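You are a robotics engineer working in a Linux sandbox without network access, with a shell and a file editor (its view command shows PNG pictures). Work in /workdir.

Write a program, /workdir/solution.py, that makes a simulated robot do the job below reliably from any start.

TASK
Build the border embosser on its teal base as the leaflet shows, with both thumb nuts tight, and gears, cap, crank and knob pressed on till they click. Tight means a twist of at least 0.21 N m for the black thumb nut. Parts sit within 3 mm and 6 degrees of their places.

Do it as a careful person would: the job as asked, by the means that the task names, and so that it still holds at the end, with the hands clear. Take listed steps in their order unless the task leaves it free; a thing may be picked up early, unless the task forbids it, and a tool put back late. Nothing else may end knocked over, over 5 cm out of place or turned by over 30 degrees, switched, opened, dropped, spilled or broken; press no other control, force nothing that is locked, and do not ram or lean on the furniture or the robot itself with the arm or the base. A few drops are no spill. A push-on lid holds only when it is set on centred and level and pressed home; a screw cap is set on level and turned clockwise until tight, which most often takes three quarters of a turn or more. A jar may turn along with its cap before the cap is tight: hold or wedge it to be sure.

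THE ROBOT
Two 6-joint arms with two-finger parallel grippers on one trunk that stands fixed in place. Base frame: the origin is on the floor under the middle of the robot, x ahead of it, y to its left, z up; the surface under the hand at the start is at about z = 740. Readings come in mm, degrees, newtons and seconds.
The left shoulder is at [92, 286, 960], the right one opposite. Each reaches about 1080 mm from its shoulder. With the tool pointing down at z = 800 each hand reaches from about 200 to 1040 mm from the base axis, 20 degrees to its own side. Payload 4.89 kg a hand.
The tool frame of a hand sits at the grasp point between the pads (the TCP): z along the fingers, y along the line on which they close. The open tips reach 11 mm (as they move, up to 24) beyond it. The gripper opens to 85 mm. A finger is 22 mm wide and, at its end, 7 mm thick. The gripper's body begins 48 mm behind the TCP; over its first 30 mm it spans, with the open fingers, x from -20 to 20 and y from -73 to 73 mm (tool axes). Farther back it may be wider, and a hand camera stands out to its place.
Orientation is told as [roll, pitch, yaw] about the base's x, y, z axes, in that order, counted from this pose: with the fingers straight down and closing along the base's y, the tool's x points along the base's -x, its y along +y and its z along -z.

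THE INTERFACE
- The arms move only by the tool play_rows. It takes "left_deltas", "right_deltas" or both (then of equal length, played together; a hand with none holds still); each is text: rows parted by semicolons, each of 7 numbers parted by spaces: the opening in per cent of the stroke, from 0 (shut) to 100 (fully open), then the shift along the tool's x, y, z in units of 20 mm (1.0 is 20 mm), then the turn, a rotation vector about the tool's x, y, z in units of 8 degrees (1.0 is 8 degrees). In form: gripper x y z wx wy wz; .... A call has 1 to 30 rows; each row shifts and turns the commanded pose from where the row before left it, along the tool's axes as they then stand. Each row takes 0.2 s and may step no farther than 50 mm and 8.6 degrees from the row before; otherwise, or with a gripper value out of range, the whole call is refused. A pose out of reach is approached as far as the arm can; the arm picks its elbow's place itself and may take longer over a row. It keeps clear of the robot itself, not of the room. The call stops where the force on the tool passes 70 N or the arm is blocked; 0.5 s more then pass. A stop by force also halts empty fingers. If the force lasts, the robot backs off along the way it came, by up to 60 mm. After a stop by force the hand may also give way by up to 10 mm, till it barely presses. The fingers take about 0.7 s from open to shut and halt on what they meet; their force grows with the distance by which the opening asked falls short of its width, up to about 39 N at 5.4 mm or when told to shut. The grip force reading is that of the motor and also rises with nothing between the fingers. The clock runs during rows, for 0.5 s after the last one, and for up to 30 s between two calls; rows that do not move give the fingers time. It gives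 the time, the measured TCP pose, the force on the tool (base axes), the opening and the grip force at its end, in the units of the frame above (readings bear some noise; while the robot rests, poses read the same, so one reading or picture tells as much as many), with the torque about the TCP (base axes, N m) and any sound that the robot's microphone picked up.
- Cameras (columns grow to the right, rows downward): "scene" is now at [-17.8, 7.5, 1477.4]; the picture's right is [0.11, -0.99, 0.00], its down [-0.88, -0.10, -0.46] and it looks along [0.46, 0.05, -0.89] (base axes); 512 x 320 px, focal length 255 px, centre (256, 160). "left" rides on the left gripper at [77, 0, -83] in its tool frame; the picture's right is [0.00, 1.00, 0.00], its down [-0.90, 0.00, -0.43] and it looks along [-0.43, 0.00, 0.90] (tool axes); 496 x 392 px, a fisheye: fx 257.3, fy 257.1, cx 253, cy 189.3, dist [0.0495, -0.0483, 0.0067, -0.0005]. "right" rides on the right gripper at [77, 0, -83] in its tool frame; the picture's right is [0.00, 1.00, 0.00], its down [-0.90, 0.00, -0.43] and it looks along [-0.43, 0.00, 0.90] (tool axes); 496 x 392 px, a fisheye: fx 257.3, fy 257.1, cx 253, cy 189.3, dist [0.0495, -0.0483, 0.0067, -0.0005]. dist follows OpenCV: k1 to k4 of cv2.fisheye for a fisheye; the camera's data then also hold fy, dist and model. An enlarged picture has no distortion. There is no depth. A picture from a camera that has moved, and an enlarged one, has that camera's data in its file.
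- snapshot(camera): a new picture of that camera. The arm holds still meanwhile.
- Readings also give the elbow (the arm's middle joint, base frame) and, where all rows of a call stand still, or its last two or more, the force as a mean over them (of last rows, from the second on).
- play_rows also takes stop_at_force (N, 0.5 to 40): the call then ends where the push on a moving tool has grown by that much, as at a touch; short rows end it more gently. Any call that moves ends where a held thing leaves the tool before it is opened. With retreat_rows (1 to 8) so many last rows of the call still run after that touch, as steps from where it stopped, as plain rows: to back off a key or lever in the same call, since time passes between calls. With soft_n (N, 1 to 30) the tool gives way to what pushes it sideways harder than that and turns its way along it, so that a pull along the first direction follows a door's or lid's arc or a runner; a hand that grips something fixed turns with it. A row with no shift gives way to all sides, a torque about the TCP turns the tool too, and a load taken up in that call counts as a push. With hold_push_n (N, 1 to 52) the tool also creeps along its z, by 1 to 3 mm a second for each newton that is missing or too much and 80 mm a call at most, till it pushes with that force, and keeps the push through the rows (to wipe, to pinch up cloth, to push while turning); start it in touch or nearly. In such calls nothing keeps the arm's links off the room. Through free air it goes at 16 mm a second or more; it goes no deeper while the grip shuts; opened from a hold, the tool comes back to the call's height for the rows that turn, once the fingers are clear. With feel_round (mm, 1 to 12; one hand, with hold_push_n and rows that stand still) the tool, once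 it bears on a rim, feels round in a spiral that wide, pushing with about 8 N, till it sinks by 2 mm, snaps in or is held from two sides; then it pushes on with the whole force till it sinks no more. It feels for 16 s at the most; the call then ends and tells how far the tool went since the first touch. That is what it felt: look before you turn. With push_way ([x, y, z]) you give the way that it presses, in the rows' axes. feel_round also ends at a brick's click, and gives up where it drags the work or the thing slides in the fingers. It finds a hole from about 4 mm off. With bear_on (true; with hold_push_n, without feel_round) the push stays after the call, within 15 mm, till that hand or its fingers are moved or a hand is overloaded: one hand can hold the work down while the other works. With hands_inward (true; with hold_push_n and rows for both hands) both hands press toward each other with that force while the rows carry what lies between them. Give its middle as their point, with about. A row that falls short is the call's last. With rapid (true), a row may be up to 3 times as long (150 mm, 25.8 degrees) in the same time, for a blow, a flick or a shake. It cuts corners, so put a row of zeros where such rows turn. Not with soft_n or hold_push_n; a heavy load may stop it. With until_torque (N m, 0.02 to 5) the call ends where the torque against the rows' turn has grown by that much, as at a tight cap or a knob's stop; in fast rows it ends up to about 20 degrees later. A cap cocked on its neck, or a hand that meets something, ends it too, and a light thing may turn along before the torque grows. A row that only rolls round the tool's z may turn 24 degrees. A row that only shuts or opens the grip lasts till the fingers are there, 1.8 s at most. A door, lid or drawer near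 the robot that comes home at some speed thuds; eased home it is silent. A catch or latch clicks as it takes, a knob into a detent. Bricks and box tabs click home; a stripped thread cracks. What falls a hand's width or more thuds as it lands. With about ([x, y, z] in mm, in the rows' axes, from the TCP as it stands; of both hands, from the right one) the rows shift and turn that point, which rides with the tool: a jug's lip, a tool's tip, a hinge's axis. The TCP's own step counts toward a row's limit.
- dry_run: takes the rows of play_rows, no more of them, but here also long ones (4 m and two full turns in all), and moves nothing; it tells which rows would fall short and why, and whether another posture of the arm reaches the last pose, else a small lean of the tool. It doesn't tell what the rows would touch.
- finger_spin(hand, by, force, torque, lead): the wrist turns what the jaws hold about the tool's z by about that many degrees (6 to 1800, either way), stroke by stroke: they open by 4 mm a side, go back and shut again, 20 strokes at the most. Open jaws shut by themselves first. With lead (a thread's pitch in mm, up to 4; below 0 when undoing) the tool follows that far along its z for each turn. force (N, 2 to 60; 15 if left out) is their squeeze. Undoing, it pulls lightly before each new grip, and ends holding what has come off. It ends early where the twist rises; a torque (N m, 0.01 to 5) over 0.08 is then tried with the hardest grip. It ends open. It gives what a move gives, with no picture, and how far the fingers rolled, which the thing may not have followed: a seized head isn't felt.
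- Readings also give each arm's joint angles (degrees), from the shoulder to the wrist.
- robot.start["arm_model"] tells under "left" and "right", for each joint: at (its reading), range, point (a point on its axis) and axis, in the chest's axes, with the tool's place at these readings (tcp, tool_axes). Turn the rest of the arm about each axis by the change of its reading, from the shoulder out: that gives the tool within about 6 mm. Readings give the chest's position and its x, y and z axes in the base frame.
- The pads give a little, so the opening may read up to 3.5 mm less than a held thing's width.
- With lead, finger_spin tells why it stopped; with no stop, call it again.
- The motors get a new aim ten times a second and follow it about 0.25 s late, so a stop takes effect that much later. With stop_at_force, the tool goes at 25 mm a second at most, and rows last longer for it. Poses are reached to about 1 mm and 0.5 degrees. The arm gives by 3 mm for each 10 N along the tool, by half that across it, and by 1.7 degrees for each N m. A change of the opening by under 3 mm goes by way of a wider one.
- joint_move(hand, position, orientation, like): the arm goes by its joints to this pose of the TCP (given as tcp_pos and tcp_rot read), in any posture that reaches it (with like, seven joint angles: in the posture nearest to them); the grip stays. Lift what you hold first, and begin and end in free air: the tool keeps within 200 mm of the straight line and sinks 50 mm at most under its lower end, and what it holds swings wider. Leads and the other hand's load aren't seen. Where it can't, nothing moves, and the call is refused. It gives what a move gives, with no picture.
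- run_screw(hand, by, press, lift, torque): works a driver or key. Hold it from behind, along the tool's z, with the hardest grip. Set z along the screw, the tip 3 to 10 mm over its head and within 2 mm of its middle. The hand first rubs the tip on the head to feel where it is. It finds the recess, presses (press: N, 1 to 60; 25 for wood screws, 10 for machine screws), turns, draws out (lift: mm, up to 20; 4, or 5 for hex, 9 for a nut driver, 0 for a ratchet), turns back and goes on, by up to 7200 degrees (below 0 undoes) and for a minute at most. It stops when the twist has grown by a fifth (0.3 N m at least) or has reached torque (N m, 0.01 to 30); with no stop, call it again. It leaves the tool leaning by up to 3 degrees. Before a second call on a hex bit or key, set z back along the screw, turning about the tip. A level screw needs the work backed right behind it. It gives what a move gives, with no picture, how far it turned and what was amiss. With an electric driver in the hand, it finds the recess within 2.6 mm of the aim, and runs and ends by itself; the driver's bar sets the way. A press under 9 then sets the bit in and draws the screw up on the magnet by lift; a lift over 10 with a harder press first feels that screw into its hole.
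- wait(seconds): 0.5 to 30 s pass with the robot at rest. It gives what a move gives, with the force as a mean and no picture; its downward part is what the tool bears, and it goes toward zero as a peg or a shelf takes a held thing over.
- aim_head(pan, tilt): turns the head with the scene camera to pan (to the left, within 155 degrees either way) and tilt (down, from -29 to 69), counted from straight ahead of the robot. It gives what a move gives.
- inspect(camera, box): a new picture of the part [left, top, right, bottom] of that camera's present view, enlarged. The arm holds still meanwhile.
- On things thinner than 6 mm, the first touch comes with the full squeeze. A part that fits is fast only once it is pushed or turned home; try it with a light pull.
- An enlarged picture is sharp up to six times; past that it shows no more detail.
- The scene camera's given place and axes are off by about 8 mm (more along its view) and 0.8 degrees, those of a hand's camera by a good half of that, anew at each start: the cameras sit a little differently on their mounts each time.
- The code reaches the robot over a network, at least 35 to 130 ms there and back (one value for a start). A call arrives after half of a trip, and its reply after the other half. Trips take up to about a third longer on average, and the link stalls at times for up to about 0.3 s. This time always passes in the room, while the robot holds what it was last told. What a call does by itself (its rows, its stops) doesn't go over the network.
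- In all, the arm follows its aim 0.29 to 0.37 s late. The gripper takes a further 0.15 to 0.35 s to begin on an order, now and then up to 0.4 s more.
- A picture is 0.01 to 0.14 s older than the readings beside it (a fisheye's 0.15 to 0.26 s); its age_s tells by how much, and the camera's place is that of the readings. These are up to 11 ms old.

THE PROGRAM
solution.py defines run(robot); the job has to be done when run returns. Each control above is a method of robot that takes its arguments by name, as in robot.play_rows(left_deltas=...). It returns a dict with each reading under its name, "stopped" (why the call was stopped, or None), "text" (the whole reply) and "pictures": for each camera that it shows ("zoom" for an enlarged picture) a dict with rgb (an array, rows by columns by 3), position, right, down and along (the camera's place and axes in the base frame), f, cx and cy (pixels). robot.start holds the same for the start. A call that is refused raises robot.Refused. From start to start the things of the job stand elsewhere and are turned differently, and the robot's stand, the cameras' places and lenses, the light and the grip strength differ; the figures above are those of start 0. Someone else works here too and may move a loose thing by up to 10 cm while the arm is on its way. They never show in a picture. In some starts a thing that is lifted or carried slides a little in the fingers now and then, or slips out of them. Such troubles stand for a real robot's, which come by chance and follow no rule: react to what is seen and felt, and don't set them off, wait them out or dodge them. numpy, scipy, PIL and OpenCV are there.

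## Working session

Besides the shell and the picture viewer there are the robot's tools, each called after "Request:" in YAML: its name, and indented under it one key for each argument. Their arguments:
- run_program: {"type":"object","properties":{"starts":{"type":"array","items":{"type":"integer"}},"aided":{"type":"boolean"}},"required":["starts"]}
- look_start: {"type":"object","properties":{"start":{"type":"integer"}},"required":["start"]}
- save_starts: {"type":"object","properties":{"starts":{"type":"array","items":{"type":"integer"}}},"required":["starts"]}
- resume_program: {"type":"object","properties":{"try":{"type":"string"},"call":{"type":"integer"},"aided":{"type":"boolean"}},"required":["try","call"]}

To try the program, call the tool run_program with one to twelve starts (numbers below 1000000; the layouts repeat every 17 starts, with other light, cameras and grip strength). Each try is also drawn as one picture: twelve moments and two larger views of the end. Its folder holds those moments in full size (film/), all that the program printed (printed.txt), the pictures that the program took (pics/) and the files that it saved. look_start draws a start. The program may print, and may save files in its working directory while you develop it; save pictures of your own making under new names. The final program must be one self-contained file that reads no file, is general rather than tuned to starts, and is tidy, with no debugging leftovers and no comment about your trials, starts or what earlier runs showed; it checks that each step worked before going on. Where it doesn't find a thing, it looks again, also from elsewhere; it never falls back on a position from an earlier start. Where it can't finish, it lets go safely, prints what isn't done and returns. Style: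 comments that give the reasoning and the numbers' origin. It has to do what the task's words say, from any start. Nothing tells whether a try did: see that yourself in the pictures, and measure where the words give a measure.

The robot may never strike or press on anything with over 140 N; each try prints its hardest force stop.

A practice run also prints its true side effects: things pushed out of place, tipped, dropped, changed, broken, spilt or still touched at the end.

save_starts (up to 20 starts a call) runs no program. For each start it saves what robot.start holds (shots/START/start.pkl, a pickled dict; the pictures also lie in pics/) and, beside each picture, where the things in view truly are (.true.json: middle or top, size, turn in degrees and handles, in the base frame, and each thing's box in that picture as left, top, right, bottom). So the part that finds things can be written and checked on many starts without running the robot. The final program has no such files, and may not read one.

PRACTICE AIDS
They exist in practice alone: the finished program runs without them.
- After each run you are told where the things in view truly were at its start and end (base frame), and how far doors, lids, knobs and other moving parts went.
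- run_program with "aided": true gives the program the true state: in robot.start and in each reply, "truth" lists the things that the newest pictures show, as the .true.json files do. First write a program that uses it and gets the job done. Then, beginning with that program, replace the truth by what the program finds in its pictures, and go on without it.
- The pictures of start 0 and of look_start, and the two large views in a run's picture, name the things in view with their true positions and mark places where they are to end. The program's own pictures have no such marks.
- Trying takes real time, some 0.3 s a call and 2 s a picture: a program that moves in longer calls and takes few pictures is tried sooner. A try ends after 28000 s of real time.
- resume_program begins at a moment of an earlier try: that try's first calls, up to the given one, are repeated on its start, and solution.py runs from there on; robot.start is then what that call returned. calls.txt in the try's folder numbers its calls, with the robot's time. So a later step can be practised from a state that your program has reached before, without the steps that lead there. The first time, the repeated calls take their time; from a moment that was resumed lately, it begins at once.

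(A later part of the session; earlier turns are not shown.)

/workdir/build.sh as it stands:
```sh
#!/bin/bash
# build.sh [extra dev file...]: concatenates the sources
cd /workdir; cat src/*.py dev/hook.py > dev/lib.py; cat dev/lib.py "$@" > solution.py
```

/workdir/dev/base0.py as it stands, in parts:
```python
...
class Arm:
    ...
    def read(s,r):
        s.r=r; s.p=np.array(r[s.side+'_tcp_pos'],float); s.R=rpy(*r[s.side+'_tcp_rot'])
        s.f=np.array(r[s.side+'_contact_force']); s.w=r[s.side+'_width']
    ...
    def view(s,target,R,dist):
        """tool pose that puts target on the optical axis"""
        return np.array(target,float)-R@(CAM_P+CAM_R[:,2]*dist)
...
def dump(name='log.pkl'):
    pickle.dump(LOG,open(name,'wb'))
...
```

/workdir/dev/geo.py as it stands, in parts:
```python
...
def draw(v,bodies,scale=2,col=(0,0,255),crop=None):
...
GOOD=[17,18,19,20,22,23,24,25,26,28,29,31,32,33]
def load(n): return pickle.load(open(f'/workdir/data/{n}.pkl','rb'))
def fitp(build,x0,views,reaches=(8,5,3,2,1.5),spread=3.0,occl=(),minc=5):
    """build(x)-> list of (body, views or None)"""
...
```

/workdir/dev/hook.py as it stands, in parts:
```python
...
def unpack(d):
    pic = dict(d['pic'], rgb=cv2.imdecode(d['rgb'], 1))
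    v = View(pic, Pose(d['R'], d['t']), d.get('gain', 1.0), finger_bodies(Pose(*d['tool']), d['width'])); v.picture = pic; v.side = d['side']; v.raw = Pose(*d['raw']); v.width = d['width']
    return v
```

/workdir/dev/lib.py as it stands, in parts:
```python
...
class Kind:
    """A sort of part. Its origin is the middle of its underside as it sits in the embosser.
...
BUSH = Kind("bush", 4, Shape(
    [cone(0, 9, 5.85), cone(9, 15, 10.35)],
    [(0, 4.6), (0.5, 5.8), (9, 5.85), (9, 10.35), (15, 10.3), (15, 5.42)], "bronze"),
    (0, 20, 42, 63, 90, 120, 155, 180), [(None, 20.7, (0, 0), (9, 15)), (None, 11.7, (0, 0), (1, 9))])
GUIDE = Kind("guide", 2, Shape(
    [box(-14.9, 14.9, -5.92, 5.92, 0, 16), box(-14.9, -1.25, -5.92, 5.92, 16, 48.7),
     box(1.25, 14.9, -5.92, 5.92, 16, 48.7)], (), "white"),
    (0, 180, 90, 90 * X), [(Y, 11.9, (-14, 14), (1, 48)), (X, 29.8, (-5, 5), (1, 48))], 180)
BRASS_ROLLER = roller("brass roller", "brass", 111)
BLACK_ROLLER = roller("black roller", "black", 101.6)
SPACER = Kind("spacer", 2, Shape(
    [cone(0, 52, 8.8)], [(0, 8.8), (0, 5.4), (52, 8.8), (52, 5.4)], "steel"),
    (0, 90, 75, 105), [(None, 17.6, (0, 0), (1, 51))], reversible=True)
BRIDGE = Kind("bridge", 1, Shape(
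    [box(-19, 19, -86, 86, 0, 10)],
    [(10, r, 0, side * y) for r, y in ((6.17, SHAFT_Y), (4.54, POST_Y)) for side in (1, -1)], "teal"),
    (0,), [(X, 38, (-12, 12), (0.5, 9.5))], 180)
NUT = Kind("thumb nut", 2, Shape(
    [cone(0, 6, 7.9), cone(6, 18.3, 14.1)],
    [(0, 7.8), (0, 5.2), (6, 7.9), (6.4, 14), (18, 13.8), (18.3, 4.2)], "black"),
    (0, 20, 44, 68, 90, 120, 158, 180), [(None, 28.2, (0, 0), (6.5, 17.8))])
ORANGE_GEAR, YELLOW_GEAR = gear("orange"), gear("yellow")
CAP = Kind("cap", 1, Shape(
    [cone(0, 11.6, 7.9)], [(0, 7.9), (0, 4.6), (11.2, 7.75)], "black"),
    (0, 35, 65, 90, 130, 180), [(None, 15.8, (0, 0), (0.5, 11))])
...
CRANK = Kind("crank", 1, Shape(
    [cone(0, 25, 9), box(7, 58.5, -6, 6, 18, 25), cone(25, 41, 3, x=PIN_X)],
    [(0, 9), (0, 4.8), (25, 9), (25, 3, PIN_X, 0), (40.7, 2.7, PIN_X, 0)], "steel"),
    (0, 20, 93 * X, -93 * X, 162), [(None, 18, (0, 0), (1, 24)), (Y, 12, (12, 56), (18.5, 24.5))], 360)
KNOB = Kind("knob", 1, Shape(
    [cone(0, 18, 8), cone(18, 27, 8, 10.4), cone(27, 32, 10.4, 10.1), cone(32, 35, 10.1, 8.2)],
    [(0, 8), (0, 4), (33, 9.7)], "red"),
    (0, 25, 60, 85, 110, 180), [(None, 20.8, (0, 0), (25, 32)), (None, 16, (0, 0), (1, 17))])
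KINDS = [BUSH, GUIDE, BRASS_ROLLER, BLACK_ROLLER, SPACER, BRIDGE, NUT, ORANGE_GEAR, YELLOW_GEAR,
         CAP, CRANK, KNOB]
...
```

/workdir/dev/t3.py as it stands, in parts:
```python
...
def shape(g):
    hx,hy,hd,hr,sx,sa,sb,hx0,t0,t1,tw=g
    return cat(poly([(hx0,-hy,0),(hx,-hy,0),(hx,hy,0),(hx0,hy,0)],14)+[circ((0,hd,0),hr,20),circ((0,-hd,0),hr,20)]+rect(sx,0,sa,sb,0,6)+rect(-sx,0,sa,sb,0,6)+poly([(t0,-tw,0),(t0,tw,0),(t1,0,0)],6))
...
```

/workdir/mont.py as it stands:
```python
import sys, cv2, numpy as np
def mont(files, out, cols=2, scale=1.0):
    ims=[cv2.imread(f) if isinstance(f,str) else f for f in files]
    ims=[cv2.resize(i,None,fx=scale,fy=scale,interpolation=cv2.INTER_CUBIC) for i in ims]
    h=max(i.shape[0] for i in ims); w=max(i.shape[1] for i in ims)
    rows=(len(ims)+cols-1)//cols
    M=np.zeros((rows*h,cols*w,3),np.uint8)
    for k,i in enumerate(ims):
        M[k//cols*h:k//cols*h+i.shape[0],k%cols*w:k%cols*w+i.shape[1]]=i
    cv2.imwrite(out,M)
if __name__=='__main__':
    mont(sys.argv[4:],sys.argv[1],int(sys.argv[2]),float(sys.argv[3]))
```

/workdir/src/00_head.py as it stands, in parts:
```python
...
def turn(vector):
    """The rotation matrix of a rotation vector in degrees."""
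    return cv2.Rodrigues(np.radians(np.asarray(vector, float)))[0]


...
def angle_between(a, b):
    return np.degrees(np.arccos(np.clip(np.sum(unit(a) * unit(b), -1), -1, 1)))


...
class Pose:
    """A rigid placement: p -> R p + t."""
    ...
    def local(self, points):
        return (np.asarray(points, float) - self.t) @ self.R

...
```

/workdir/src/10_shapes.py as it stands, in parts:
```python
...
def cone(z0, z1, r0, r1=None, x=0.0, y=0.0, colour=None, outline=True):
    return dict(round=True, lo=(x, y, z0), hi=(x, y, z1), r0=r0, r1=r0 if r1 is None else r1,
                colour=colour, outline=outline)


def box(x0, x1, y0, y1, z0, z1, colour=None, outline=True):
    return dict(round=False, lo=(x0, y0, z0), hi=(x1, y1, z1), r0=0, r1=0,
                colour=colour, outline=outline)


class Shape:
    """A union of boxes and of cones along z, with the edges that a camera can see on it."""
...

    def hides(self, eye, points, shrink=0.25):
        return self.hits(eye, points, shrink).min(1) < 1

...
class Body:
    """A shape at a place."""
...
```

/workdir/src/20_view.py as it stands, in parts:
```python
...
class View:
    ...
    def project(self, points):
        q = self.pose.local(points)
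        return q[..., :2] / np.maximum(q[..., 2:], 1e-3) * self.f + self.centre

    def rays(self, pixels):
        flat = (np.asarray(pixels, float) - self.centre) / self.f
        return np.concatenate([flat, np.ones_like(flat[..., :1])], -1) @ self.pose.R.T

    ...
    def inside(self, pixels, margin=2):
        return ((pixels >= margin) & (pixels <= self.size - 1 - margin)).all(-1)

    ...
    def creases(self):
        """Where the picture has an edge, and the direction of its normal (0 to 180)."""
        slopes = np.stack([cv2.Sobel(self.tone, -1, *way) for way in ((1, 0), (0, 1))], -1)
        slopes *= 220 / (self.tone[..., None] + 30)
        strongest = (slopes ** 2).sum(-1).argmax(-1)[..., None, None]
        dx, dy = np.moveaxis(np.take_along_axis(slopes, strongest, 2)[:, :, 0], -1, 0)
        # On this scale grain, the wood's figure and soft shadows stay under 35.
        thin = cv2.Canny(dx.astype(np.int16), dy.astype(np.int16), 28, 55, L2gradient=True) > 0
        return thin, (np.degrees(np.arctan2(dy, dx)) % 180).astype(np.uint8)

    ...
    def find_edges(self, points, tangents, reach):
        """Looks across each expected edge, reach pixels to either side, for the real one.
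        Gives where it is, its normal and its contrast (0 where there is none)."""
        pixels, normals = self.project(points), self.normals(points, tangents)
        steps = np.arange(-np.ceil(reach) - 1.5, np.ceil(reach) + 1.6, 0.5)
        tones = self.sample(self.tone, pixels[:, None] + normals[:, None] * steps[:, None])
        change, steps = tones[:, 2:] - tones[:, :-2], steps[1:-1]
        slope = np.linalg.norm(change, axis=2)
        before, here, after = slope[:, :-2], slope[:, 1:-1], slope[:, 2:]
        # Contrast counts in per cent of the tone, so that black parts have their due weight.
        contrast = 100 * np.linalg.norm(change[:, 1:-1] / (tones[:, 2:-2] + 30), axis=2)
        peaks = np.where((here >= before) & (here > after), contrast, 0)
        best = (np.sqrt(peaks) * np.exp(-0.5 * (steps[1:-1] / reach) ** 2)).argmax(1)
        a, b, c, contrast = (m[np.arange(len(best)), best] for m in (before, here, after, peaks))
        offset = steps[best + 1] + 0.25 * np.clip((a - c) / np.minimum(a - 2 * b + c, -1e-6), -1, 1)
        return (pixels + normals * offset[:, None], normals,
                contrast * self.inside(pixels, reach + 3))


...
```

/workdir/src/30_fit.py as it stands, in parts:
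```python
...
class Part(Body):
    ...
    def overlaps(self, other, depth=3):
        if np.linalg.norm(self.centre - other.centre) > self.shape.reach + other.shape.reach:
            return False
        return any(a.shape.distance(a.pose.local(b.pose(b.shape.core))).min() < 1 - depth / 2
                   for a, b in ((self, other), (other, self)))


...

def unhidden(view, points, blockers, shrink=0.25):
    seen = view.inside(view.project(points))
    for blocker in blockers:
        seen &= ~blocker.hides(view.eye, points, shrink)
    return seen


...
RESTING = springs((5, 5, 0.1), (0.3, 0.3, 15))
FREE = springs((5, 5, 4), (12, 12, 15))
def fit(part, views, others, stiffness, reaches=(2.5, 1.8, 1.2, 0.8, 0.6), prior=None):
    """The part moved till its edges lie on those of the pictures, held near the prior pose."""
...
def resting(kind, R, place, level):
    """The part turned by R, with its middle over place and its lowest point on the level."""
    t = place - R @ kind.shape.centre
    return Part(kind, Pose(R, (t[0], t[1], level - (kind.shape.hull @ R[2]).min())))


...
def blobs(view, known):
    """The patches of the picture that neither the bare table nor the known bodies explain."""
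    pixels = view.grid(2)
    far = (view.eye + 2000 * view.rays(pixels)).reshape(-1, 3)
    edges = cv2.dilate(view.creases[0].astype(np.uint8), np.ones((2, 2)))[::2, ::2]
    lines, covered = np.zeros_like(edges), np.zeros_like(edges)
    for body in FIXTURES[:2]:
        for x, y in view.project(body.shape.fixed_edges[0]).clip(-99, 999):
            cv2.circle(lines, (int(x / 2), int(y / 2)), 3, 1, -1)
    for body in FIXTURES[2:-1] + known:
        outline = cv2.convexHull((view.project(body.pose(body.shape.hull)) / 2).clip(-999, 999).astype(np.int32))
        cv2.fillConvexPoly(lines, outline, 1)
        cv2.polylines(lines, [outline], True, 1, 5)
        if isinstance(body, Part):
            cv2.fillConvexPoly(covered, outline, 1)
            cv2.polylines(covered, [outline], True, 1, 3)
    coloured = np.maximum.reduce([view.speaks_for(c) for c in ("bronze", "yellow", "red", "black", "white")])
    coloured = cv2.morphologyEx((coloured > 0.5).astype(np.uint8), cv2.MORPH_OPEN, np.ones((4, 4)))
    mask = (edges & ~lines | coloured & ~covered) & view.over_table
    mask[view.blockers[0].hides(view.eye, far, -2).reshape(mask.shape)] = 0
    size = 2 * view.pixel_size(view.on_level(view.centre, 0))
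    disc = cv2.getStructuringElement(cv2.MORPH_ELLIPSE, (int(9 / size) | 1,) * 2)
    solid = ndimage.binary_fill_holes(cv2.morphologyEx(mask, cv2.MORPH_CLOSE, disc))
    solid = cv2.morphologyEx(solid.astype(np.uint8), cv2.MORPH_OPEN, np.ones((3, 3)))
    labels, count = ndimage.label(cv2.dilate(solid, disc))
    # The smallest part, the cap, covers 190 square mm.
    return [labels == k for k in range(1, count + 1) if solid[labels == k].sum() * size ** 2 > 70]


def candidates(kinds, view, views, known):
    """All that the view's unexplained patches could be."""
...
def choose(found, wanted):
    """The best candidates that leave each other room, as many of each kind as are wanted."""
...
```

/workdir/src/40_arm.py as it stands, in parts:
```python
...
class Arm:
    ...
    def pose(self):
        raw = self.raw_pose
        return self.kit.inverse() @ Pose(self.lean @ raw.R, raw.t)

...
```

View /workdir/tmp/s.png

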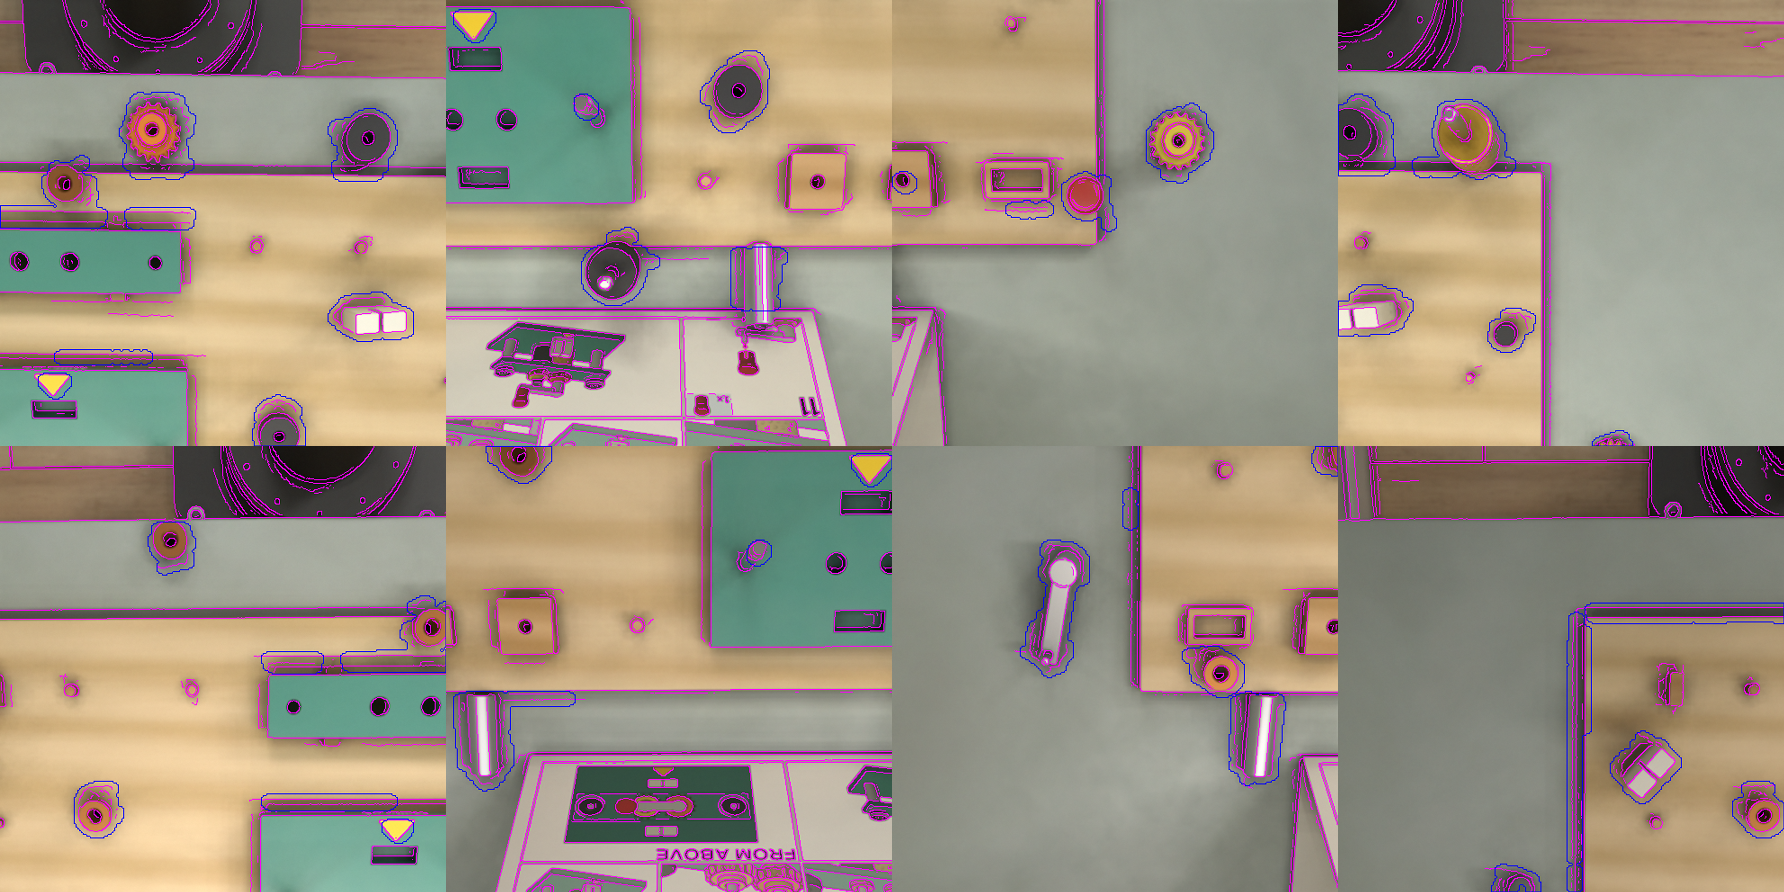

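```bash
cd /workdir && python3 - <<'E'
p='src/30_fit.py'; s=open(p).read()
s=s.replace('''    disc = cv2.getStructuringElement(cv2.MORPH_ELLIPSE, (int(9 / size) | 1,) * 2)
''','''    disc = cv2.getStructuringElement(cv2.MORPH_ELLIPSE, (int(8 / size) | 1,) * 2)
''').replace("cv2.MORPH_OPEN, np.ones((3, 3)))\n    labels","cv2.MORPH_OPEN, disc)\n    labels")
s=s.replace("(view.eye + 2000 * view.rays(pixels))","(view.eye + 2000 * view.rays(pixels))")
open(p,'w').write(s)
p='src/20_view.py'; s=open(p).read()
s=s.replace("28, 55, L2","35, 65, L2")
open(p,'w').write(s)
E
./build.sh
cat >> dev/geo.py <<'E'
NAMES={'bronze bush':BUSH,'black thumb nut':NUT,'orange gear':ORANGE_GEAR,'yellow gear':YELLOW_GEAR,'black spindle cap':CAP,'spacer tube':SPACER,'brass pattern roller':BRASS_ROLLER,'black pressure roller':BLACK_ROLLER,'white strip guide':GUIDE,'silver crank':CRANK,'teal bridge plate':BRIDGE}
WANT=[k for k in KINDS for _ in range(k.count) if k is not BRIDGE]
def kit_of(D):
    b=[t for t in D['truth'] if 'bridge' in t['name']][0]['centre']; return Pose(None,(b[0]+130,b[1],740))
E
cat > dev/t15.py <<'E'
from geo import *
cv2.setNumThreads(1)
for n in map(int,sys.argv[1:]):
    D=load(n); vs=[unpack(d) for d in D['survey']]; t0=time.process_time()
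    known=[Part(BRIDGE,Pose(None,(-130,0,19)))]
    found=[p for v in vs[::2] for p in candidates([k for k in KINDS if k is not BRIDGE],v,vs,known)]
    ch=choose(found,WANT); kit=kit_of(D); out=[]
    for t in D['truth']:
        k=NAMES[t['name']]; c=kit.local(t['centre'])
        if k is BRIDGE: continue
        m=[p for p in ch if p.kind is k]; p=min(m,key=lambda p:np.linalg.norm(p.centre-c)) if m else None
        if p is None or np.linalg.norm(p.centre-c)>10: out.append(f"MISSED {k.name} {c} tilt {t['tilt']}"); continue
        e=np.linalg.norm(p.centre-c); dt=abs(p.pose.tilt-t['tilt'])
        if k is SPACER: dt=min(dt,abs(180-p.pose.tilt-t['tilt']))
        if e>2 or dt>6 or p.sharp<.5: out.append(f"{k.name} e{e:.1f} tilt {p.pose.tilt:.0f}/{t['tilt']} s{p.score:.0f} {p.sharp:.2f} {p.coloured:.2f}")
    rest=[p for p in found if not any(p.overlaps(q) for q in ch)]; r=max(rest,key=lambda p:p.score) if rest else None
    print(n,len(ch),f'{time.process_time()-t0:.0f}s',[f"{p.kind.name} {p.pose.tilt:.0f} s{p.score:.0f} {p.sharp:.2f}" for p in ch if p.kind in (CRANK,KNOB)],'min',round(min(p.score for p in ch)),'false',r and f"{r.kind.name} {r.score:.0f} {r.sharp:.2f}",out,flush=True)
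    pickle.dump([(KINDS.index(p.kind),p.pose.R,p.pose.t) for p in ch],open(f'data/{n}_parts.pkl','wb'))
E
export OMP_NUM_THREADS=1; (python3 dev/t15.py 17 18 19 20 22 23 24 > tmp/a.txt 2>&1 &  python3 dev/t15.py 25 26 28 29 31 32 33 > tmp/b.txt 2>&1; wait); cat tmp/a.txt tmp/b.txt
```

```text
17 17 78s ['crank 95 s115 0.68', 'knob 3 s98 0.74'] min 28 false crank 106 0.66 ['MISSED thumb nut [  87. -178.   14.] tilt 90', 'MISSED crank [ -58. -339.   19.] tilt 6']
18 17 68s ['crank 12 s125 0.56', 'knob 1 s93 0.70'] min 75 false crank 94 0.55 ['MISSED spacer [-231.  234.   26.] tilt 0']
19 17 68s ['crank 97 s112 0.53', 'knob 3 s94 0.74'] min 56 false crank 97 0.67 ['bush e1.6 tilt 7/0 s112 0.92 0.90', 'bush e1.0 tilt 8/0 s118 0.88 0.92', 'thumb nut e1.6 tilt 29/0 s71 0.63 0.99']
20 17 77s ['crank 97 s113 0.54', 'knob 3 s82 0.71'] min 64 false crank 99 0.62 ['bush e1.5 tilt 8/0 s108 0.82 0.94']
22 17 67s ['crank 97 s135 0.66', 'knob 3 s91 0.65'] min 50 false crank 103 0.67 ['bush e1.0 tilt 6/0 s98 0.81 0.94', 'spacer e3.4 tilt 91/90 s99 0.51 0.99', 'MISSED spacer [-179.   73.   37.] tilt 0']
23 17 70s ['crank 31 s141 0.66', 'knob 3 s96 0.75'] min 23 false crank 54 0.59 ['bush e1.5 tilt 8/0 s104 0.87 0.94', 'MISSED spacer [-230. -273.   26.] tilt 0', 'MISSED cap [-184.  253.   17.] tilt 0']
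24 17 65s ['crank 18 s128 0.61', 'knob 4 s95 0.68'] min 53 false crank 79 0.43 []
25 17 67s ['crank 12 s192 0.61', 'knob 3 s89 0.68'] min 58 false crank 130 0.57 ['bush e1.0 tilt 6/0 s107 0.85 0.88', 'MISSED spacer [ -53. -353.    9.] tilt 90']
26 17 62s ['crank 97 s102 0.63', 'knob 2 s86 0.74'] min 61 false spacer 87 0.66 ['spacer e1.4 tilt 73/66 s90 0.70 1.00']
28 17 61s ['crank 19 s122 0.66', 'knob 3 s87 0.69'] min 78 false crank 119 0.57 ['bush e1.5 tilt 81/73 s92 0.80 0.87', 'bush e1.6 tilt 8/0 s116 0.86 0.94', 'spacer e4.1 tilt 88/90 s88 0.66 1.00']
29 17 59s ['crank 18 s134 0.56', 'knob 1 s93 0.74'] min 48 false crank 63 0.54 []
31 17 66s ['knob 87 s154 0.76', 'crank 4 s79 0.58'] min 48 false crank 75 0.54 ['bush e1.1 tilt 6/0 s121 0.91 0.89']
32 17 76s ['crank 19 s167 0.70', 'knob 3 s84 0.74'] min 68 false crank 108 0.53 ['black roller e2.2 tilt 88/90 s389 0.81 0.99', 'crank e3.0 tilt 19/18 s167 0.70 1.00']
33 17 71s ['crank 86 s238 0.74', 'knob 0 s84 0.65'] min 61 false crank 94 0.55 ['bush e1.3 tilt 7/0 s119 0.90 0.93', 'brass roller e2.2 tilt 0/0 s173 0.84 0.91', 'MISSED spacer [ -96. -257.   37.] tilt 0', 'thumb nut e3.5 tilt 144/0 s124 0.40 0.97']
```

```bash
cd /workdir && cat > dev/t16.py <<'E'
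from geo import *
def parts(n): return [Part(KINDS[i],Pose(R,t)) for i,R,t in pickle.load(open(f'data/{n}_parts.pkl','rb'))]
ims=[]
for a in sys.argv[1:]:
    n,name=a.split(':')[:2]; D=load(n); vs=[unpack(d) for d in D['survey']]; P=parts(n)
    if name[0] in '-0123456789': cs=[np.array(eval(name),float)]
    else: cs=[p.centre for p in P if name in p.kind.name]
    for c in cs:
        near=sorted([v for v in vs if v.inside(v.project(c),10)],key=lambda v:angle_between(v.eye-c,Z))
        for v in (near[0],near[-1]):
            im=draw(v,P,2,crop=(c,130)); cv2.putText(im,a,(3,12),0,.4,(255,0,0)); ims.append(im)
mont(ims,'tmp/s.png',6,1)
E
python3 dev/t16.py 17:crank 17:-58,-339,19 17:87,-178,14 18:crank 18:-231,234,26 19:crank 22:crank 23:crank 23:-184,253,17 25:-53,-353,9 26:crank 31:crank 33:crank 33:nut 31:knob 19:nut
```

```text
(no output)
```

View /workdir/tmp/s.png

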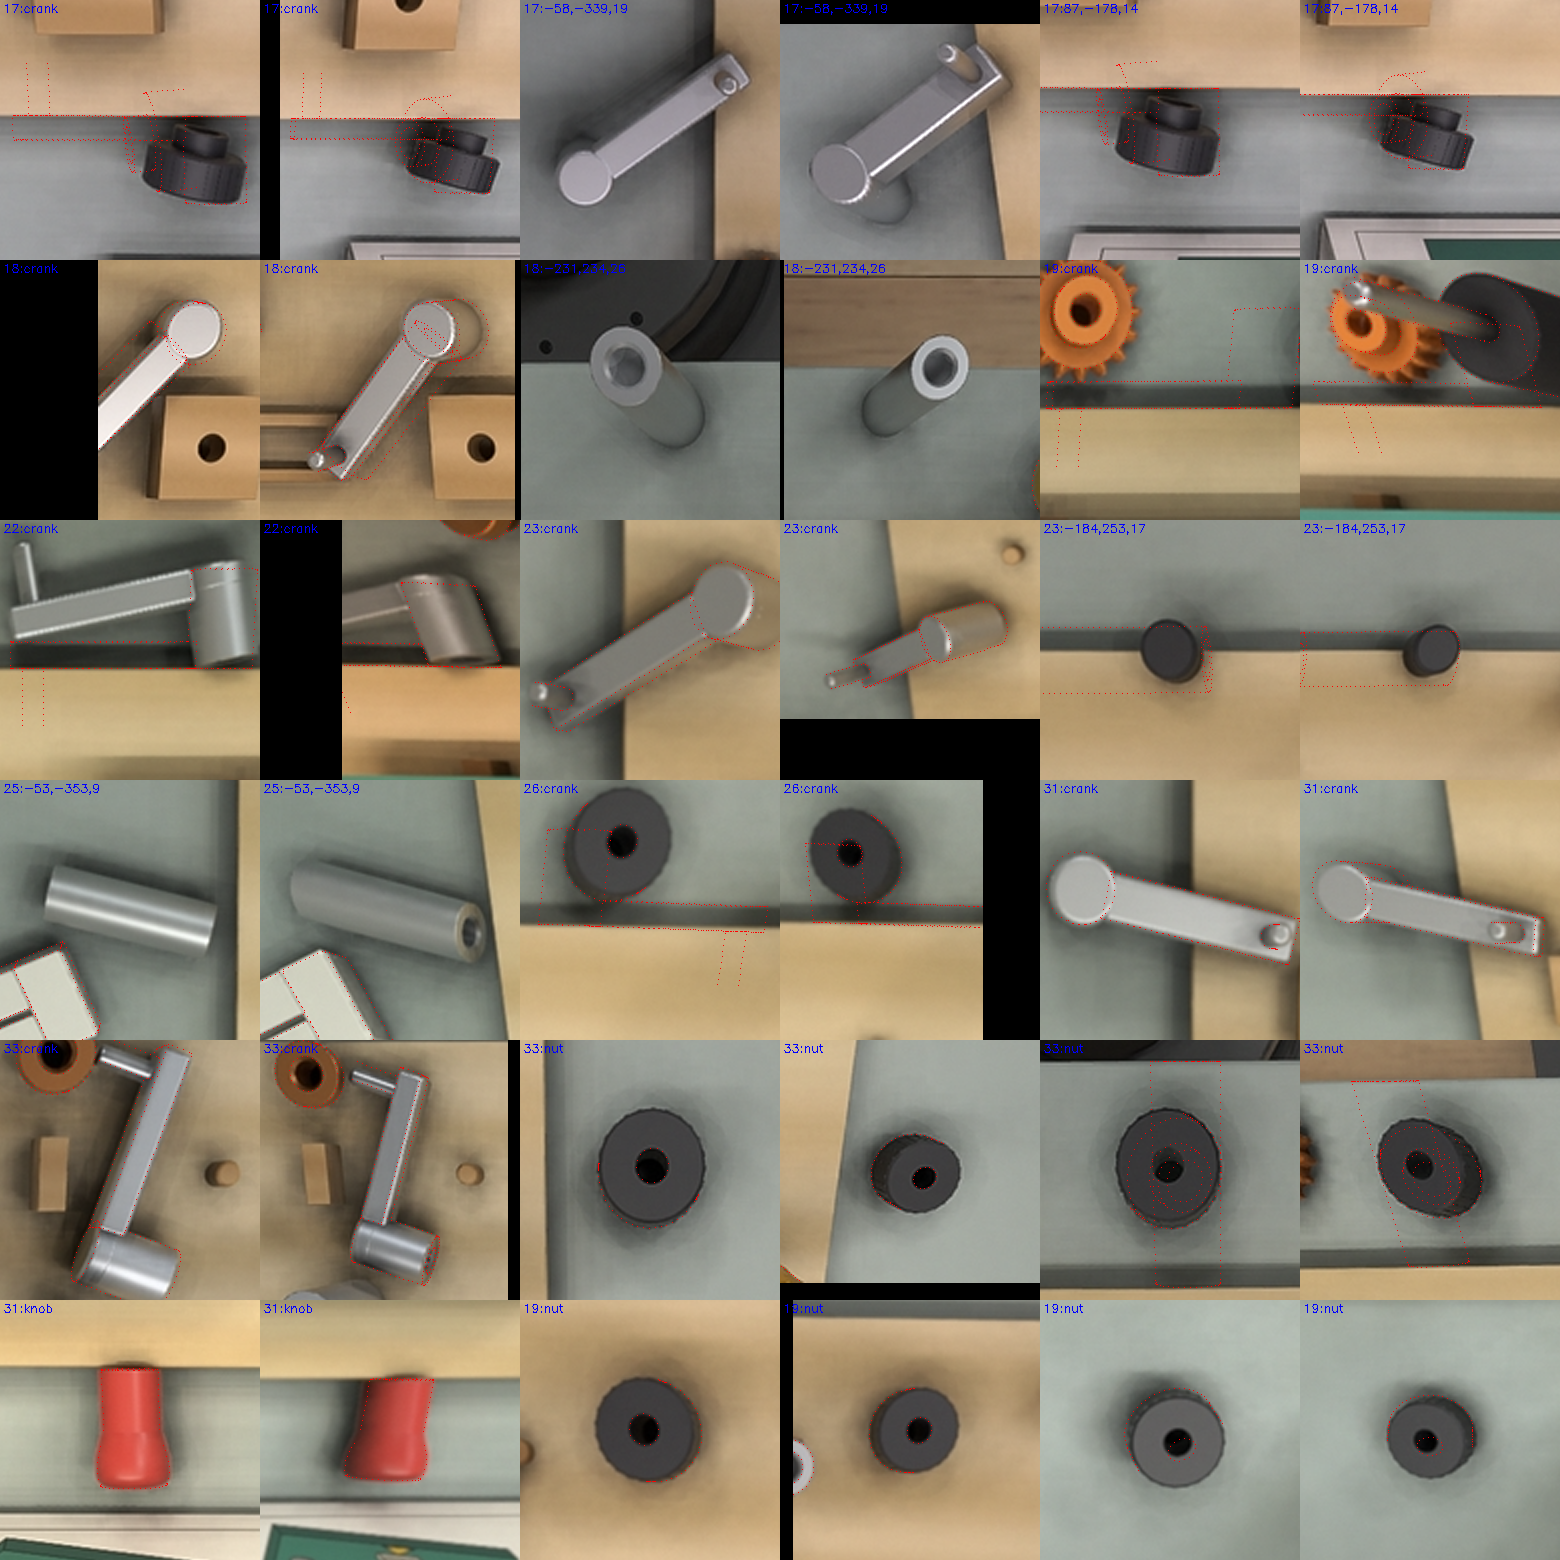

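```bash
cd /workdir && cat > dev/t17.py <<'E'
from geo import *
ims=[]; seen={}
for n in (17,19,20,25,31,24,22,32,18,33):
    D=load(n); kit=kit_of(D)
    for t,vs in D['close']:
        k=NAMES[t['name']]
        if t['tilt']==0 and len(vs)==2 and seen.get(k,0)<1 and k not in (BRIDGE,YELLOW_GEAR):
            seen[k]=seen.get(k,0)+1; vs=[unpack(d) for d in vs]; c=kit.local(t['centre'])
            p=fit(resting(k,turn(t['yaw']*Z),c,11 if c[2]-t['size'][2]/2>5 else 0),vs,[],RESTING)
            q=fit(p,vs,[],FREE); print(k.name,round(p.sharp,2),round(q.pose.tilt,1),q.centre-p.centre)
            top=p.pose([0,0,k.shape.height*(.6 if k.shape.height<30 else .8)])
            ims+=[draw(vs[0],[],3,crop=(top,200)),draw(vs[0],[p],3,crop=(top,200))]
mont(ims,'tmp/s.png',4,1)
E
python3 dev/t17.py
```

```text
bush 0.9 5.7 [ 0.71 -0.19  0.14]
spacer 0.9 0.3 [ 0.05  0.04 -0.48]
thumb nut 0.92 0.5 [-0.06 -0.01  0.58]
guide 0.84 0.2 [-0.01 -0.02  0.16]
brass roller 0.82 0.2 [-0.05  0.02 -0.89]
black roller 0.89 0.0 [-0.05 -0.04  0.67]
```

View /workdir/tmp/s.png

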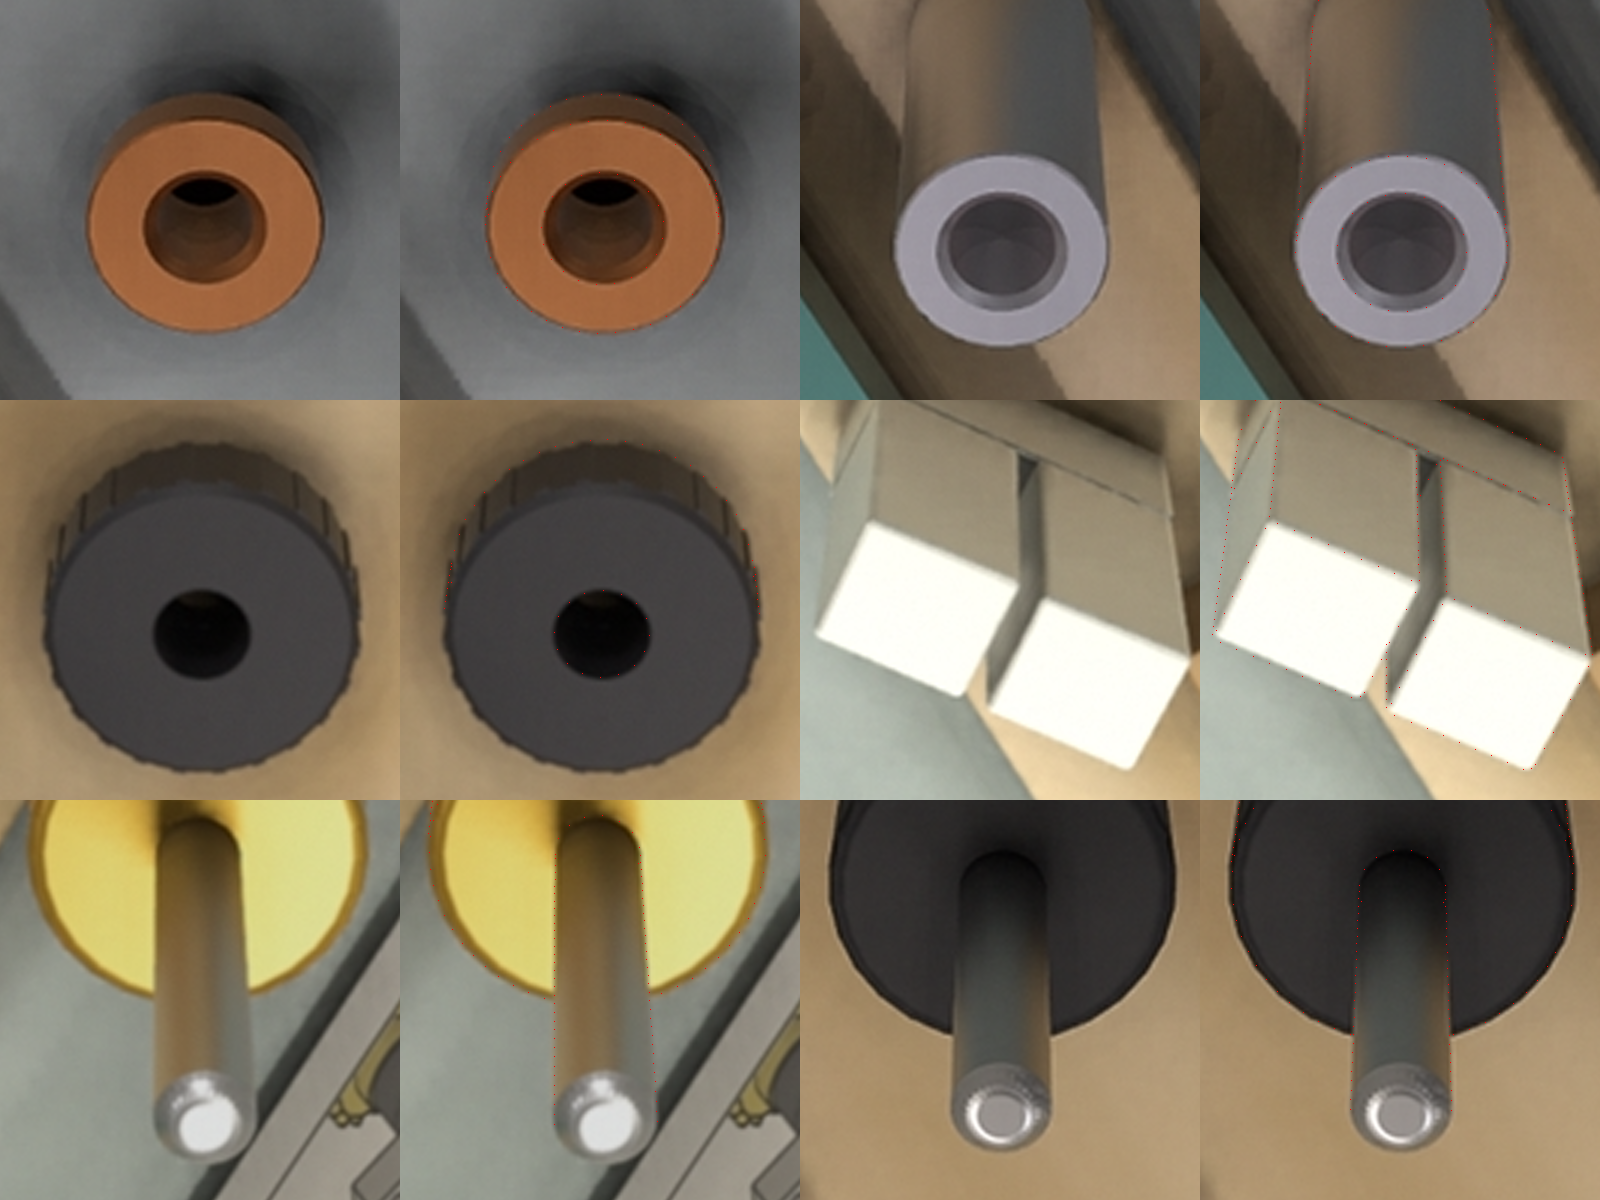

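```bash
cd /workdir && sed -i 's/def hides(self, eye, points, shrink=0.25)/def hides(self, eye, points, shrink=0.4)/' src/10_shapes.py && sed -i 's/blockers, shrink=0.25/blockers, shrink=0.4/' src/30_fit.py && ./build.sh && cat > dev/t18.py <<'E'
from geo import *
def parts(n): return [Part(KINDS[i],Pose(R,t)) for i,R,t in pickle.load(open(f'data/{n}_parts.pkl','rb'))]
def S(sol,rings=()): return Shape(sol,rings,step=1.2)
def rol(p): return S([cone(0,13,p[0]),cone(13,58,p[1]),cone(58,p[2],p[0])],[(p[3],p[4]),(p[5],p[6]),(58,p[0]),(p[7],p[8]),(p[9],p[10])])
def gr(p): return S([cone(1.5,8.5,17.6,outline=False),cone(0,10,14,outline=False),cone(10,16,p[0])],[(p[1],p[2]),(p[3],p[4]),(p[5],p[6]),(p[7],p[8])])
K={
BUSH:(lambda p:S([cone(0,9,p[0]),cone(9,15,p[1])],[(p[2],p[3]),(p[4],p[5]),(p[6],p[7]),(p[8],p[9])]),[5.85,10.35,.5,5.8,9.4,10.3,15,10.3,15,5.42]),
NUT:(lambda p:S([cone(0,6,7.9),cone(6,18.4,p[0])],[(p[1],p[2]),(p[3],p[4]),(p[5],p[6])]),[14.1,6.6,14.1,17.8,13.9,18.3,4.2]),
ORANGE_GEAR:(gr,[8.8,10,14.3,10,8.8,15.6,8.8,15.7,4.2]),
CAP:(lambda p:S([cone(0,12,p[0])],[(p[1],p[2]),(p[3],p[4])]),[7.9,0.3,7.9,11.2,7.75]),
SPACER:(lambda p:S([cone(0,52,p[0])],[(p[1],p[2]),(52-p[1],p[2]),(p[3],p[4]),(52-p[3],p[4])]),[8.8,0,8.8,0,5.4]),
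BRASS_ROLLER:(rol,[3.85,15.4,111,13.5,15.3,57.4,15.2,110,3.7,.5,3.6]),
BLACK_ROLLER:(rol,[3.85,15.4,102,13.5,15.3,57.4,15.2,101,3.7,.5,3.6]),
GUIDE:(lambda p:S([box(-p[0],p[0],-p[1],p[1],p[4],16),box(-p[0],-p[3],-p[1],p[1],16,p[2]),box(p[3],p[0],-p[1],p[1],16,p[2])]),[14.9,5.92,48.7,1.25,0]),
KNOB:(lambda p:S([cone(0,p[0],p[1]),cone(p[0],p[2],p[1],p[3]),cone(p[2],p[4],p[3],p[5]),cone(p[4],p[6],p[5],p[7])],[(0,p[1]),(p[8],p[9])]),[18,8,27,10.4,32,10.1,35,8.2,33,9.7]),
CRANK:(lambda p:S([cone(0,p[0],p[1]),box(7,p[2],-p[3],p[3],p[4],p[5]),cone(p[5],p[6],p[7],x=p[8])],[(0,p[1]),(p[0],p[1]),(p[5],p[7],p[8],0),(p[6]-.4,p[7]-.3,p[8],0)]),[25,9,58.5,6,18,25,41,3,52.5]),
}
for k in [k for k in KINDS if k in K and any(a in k.name for a in sys.argv[1:])]:
    mk,p0=K[k]; inst=[]
    for n in GOOD:
        D=load(n); kit=kit_of(D); sv=None
        for p in parts(n):
            if p.kind is not k or (k is CRANK and n not in (18,23,24,25,28,29,31,32,33)): continue
            tr=[t for t in D['truth'] if NAMES[t['name']] is k and np.linalg.norm(kit.local(t['centre'])-p.centre)<5]
            cl=[vs for t,vs in D['close'] if NAMES[t['name']] is k and np.linalg.norm(kit.local(t['centre'])-p.centre)<5]
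            if not tr and k not in (CRANK,KNOB): continue
            up=(tr[0]['tilt']==0) if tr else (k is KNOB and p.pose.tilt<10)
            if up: p=resting(k,turn((tr[0]['yaw'] if tr else 0)*Z),p.centre,11 if p.lowest>5 else 0)
            inst.append((len(cl[0]) if cl else 0,up,p,[d for d in (cl[0] if cl else [])+D['survey'] if (lambda q:q[2]>0 and (abs(q[:2]/q[2]*d['pic']['f'])<220).all())(Pose(d['R'],d['t']).local(p.centre))]))
    inst.sort(key=lambda i:-i[0]); inst=[i for i in inst if i[1]][:6]+[i for i in inst if not i[1]][:7 if k is CRANK else 3]
    inst=[(up,p,[unpack(d) for d in ds]) for _,up,p,ds in inst]; x=np.array(p0,float); poses=[p.pose for _,p,_ in inst]
    for it in range(6):
        sh=mk(x); sh.colours=(k.shape.colours*2)[:len(sh.solids)]; kk=Kind('x',1,sh,(0,),[])
        poses=[fit(Part(kk,P),vs,[],RESTING if up else FREE,(1.2,.8,.6)).pose for P,(up,_,vs) in zip(poses,inst)]
        x,r=fitp(lambda x:[(Body(s,P),vs) for s in [mk(x)] for P,(_,_,vs) in zip(poses,inst)],x,None,(2.5 if it<3 else 1.5,),0.5)
    sh=mk(x); sh.colours=(k.shape.colours*2)[:len(sh.solids)]; kk=Kind('x',1,sh,(0,),[])
    print(k.name,len(inst),x,round(r,2),[round(fit(Part(kk,P),vs,[],FREE,(1.2,.8,.6)).pose.tilt,1) for P,(up,_,vs) in zip(poses,inst)],flush=True)
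E
export OMP_NUM_THREADS=1; (python3 dev/t18.py bush nut orange cap spacer > tmp/a.txt 2>&1 &  python3 dev/t18.py roller guide knob crank > tmp/b.txt 2>&1; wait); cat tmp/a.txt tmp/b.txt | sed 's/np.float64//g'
```

```text
bush 9 [ 5.82 10.45  0.28  5.35  9.29 10.41 15.15 10.19 15.05  5.44] 0.35 [(2.7), (2.2), (12.0), (0.9), (5.3), (0.9), (9.3), (8.7), (90.0)]
spacer 9 [8.9  0.03 8.71 0.03 5.41] 0.36 [(0.3), (0.5), (0.4), (0.3), (0.4), (0.9), (89.8), (91.0), (89.1)]
Traceback (most recent call last):
  File "/workdir/dev/t18.py", line 35, in <module>
    x,r=fitp(lambda x:[(Body(s,P),vs) for s in [mk(x)] for P,(_,_,vs) in zip(poses,inst)],x,None,(2.5 if it<3 else 1.5,),0.5)
        ~~~~^^^^^^^^^^^^^^^^^^^^^^^^^^^^^^^^^^^^^^^^^^^^^^^^^^^^^^^^^^^^^^^^^^^^^^^^^^^^^^^^^^^^^^^^^^^^^^^^^^^^^^^^^^^^^^^^^
  File "/workdir/dev/geo.py", line 23, in fitp
    for v in (vs or views):
              ^^^^^^^^^^^
TypeError: 'NoneType' object is not iterable
guide 8 [14.86  5.91 48.46  1.22 -0.05] 0.46 [(0.1), (0.1), (0.4), (0.3), (0.3), (0.5), (91.0), (89.1)]
brass roller 6 [  3.86  15.63 110.9   13.99  15.31  57.66  15.28 109.65   3.81   0.5    3.6 ] 0.37 [(0.2), (0.1), (0.1), (0.1), (0.2), (0.3)]
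Traceback (most recent call last):
  File "/workdir/dev/t18.py", line 35, in <module>
    x,r=fitp(lambda x:[(Body(s,P),vs) for s in [mk(x)] for P,(_,_,vs) in zip(poses,inst)],x,None,(2.5 if it<3 else 1.5,),0.5)
        ~~~~^^^^^^^^^^^^^^^^^^^^^^^^^^^^^^^^^^^^^^^^^^^^^^^^^^^^^^^^^^^^^^^^^^^^^^^^^^^^^^^^^^^^^^^^^^^^^^^^^^^^^^^^^^^^^^^^^
  File "/workdir/dev/geo.py", line 23, in fitp
    for v in (vs or views):
              ^^^^^^^^^^^
TypeError: 'NoneType' object is not iterable
```

```bash
cd /workdir && sed -i 's/for v in (vs or views):/for v in (views if vs is None else vs):/' dev/geo.py && sed -i 's/best = (np.sqrt(peaks) \* np.exp/best = (peaks \/ (peaks + 6) * np.exp/' src/20_view.py && ./build.sh && export OMP_NUM_THREADS=1; (python3 dev/t18.py bush nut orange cap > tmp/a.txt 2>&1 &  python3 dev/t18.py 'black r' knob crank > tmp/b.txt 2>&1; wait); cat tmp/a.txt tmp/b.txt | sed 's/np.float64//g'
```

```text
bush 9 [ 5.94 10.46  0.31  5.37  9.29 10.41 15.13 10.18 15.05  5.43] 0.34 [(1.5), (2.4), (4.9), (0.8), (3.0), (1.3), (9.2), (8.9), (89.9)]
thumb nut 9 [14.23  6.89 14.1  17.61 13.99 18.32  4.26] 0.38 [(0.7), (0.8), (0.7), (1.9), (0.3), (0.0), (16.2), (17.0), (89.6)]
orange gear 9 [ 8.82 10.02 14.17 10.11  9.03 15.93  8.86 15.58  4.16] 0.32 [(1.5), (0.0), (0.0), (0.0), (0.5), (0.0), (40.2), (27.3), (26.0)]
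cap 7 [ 7.93  0.1   7.87 10.49  8.03] 0.18 [(2.9), (0.0), (0.0), (0.5), (1.8), (4.6), (179.0)]
black roller 9 [  3.91  15.56 101.81  13.63  15.31  57.52  15.35 100.87   3.8    0.68   4.07] 0.35 [(0.0), (0.2), (0.1), (0.0), (0.1), (0.0), (90.8), (89.7), (91.1)]
crank 7 [25.18  8.86 58.55  5.91 18.43 24.98 40.87  2.95 52.11] 0.46 [(18.6), (12.1), (29.7), (18.1), (15.9), (21.0), (20.5)]
knob 7 [17.28  8.1  26.42 10.62 31.5  10.29 34.27  7.28 33.1   9.63] 0.41 [(1.5), (0.3), (0.0), (1.3), (0.0), (0.0), (85.8)]
```

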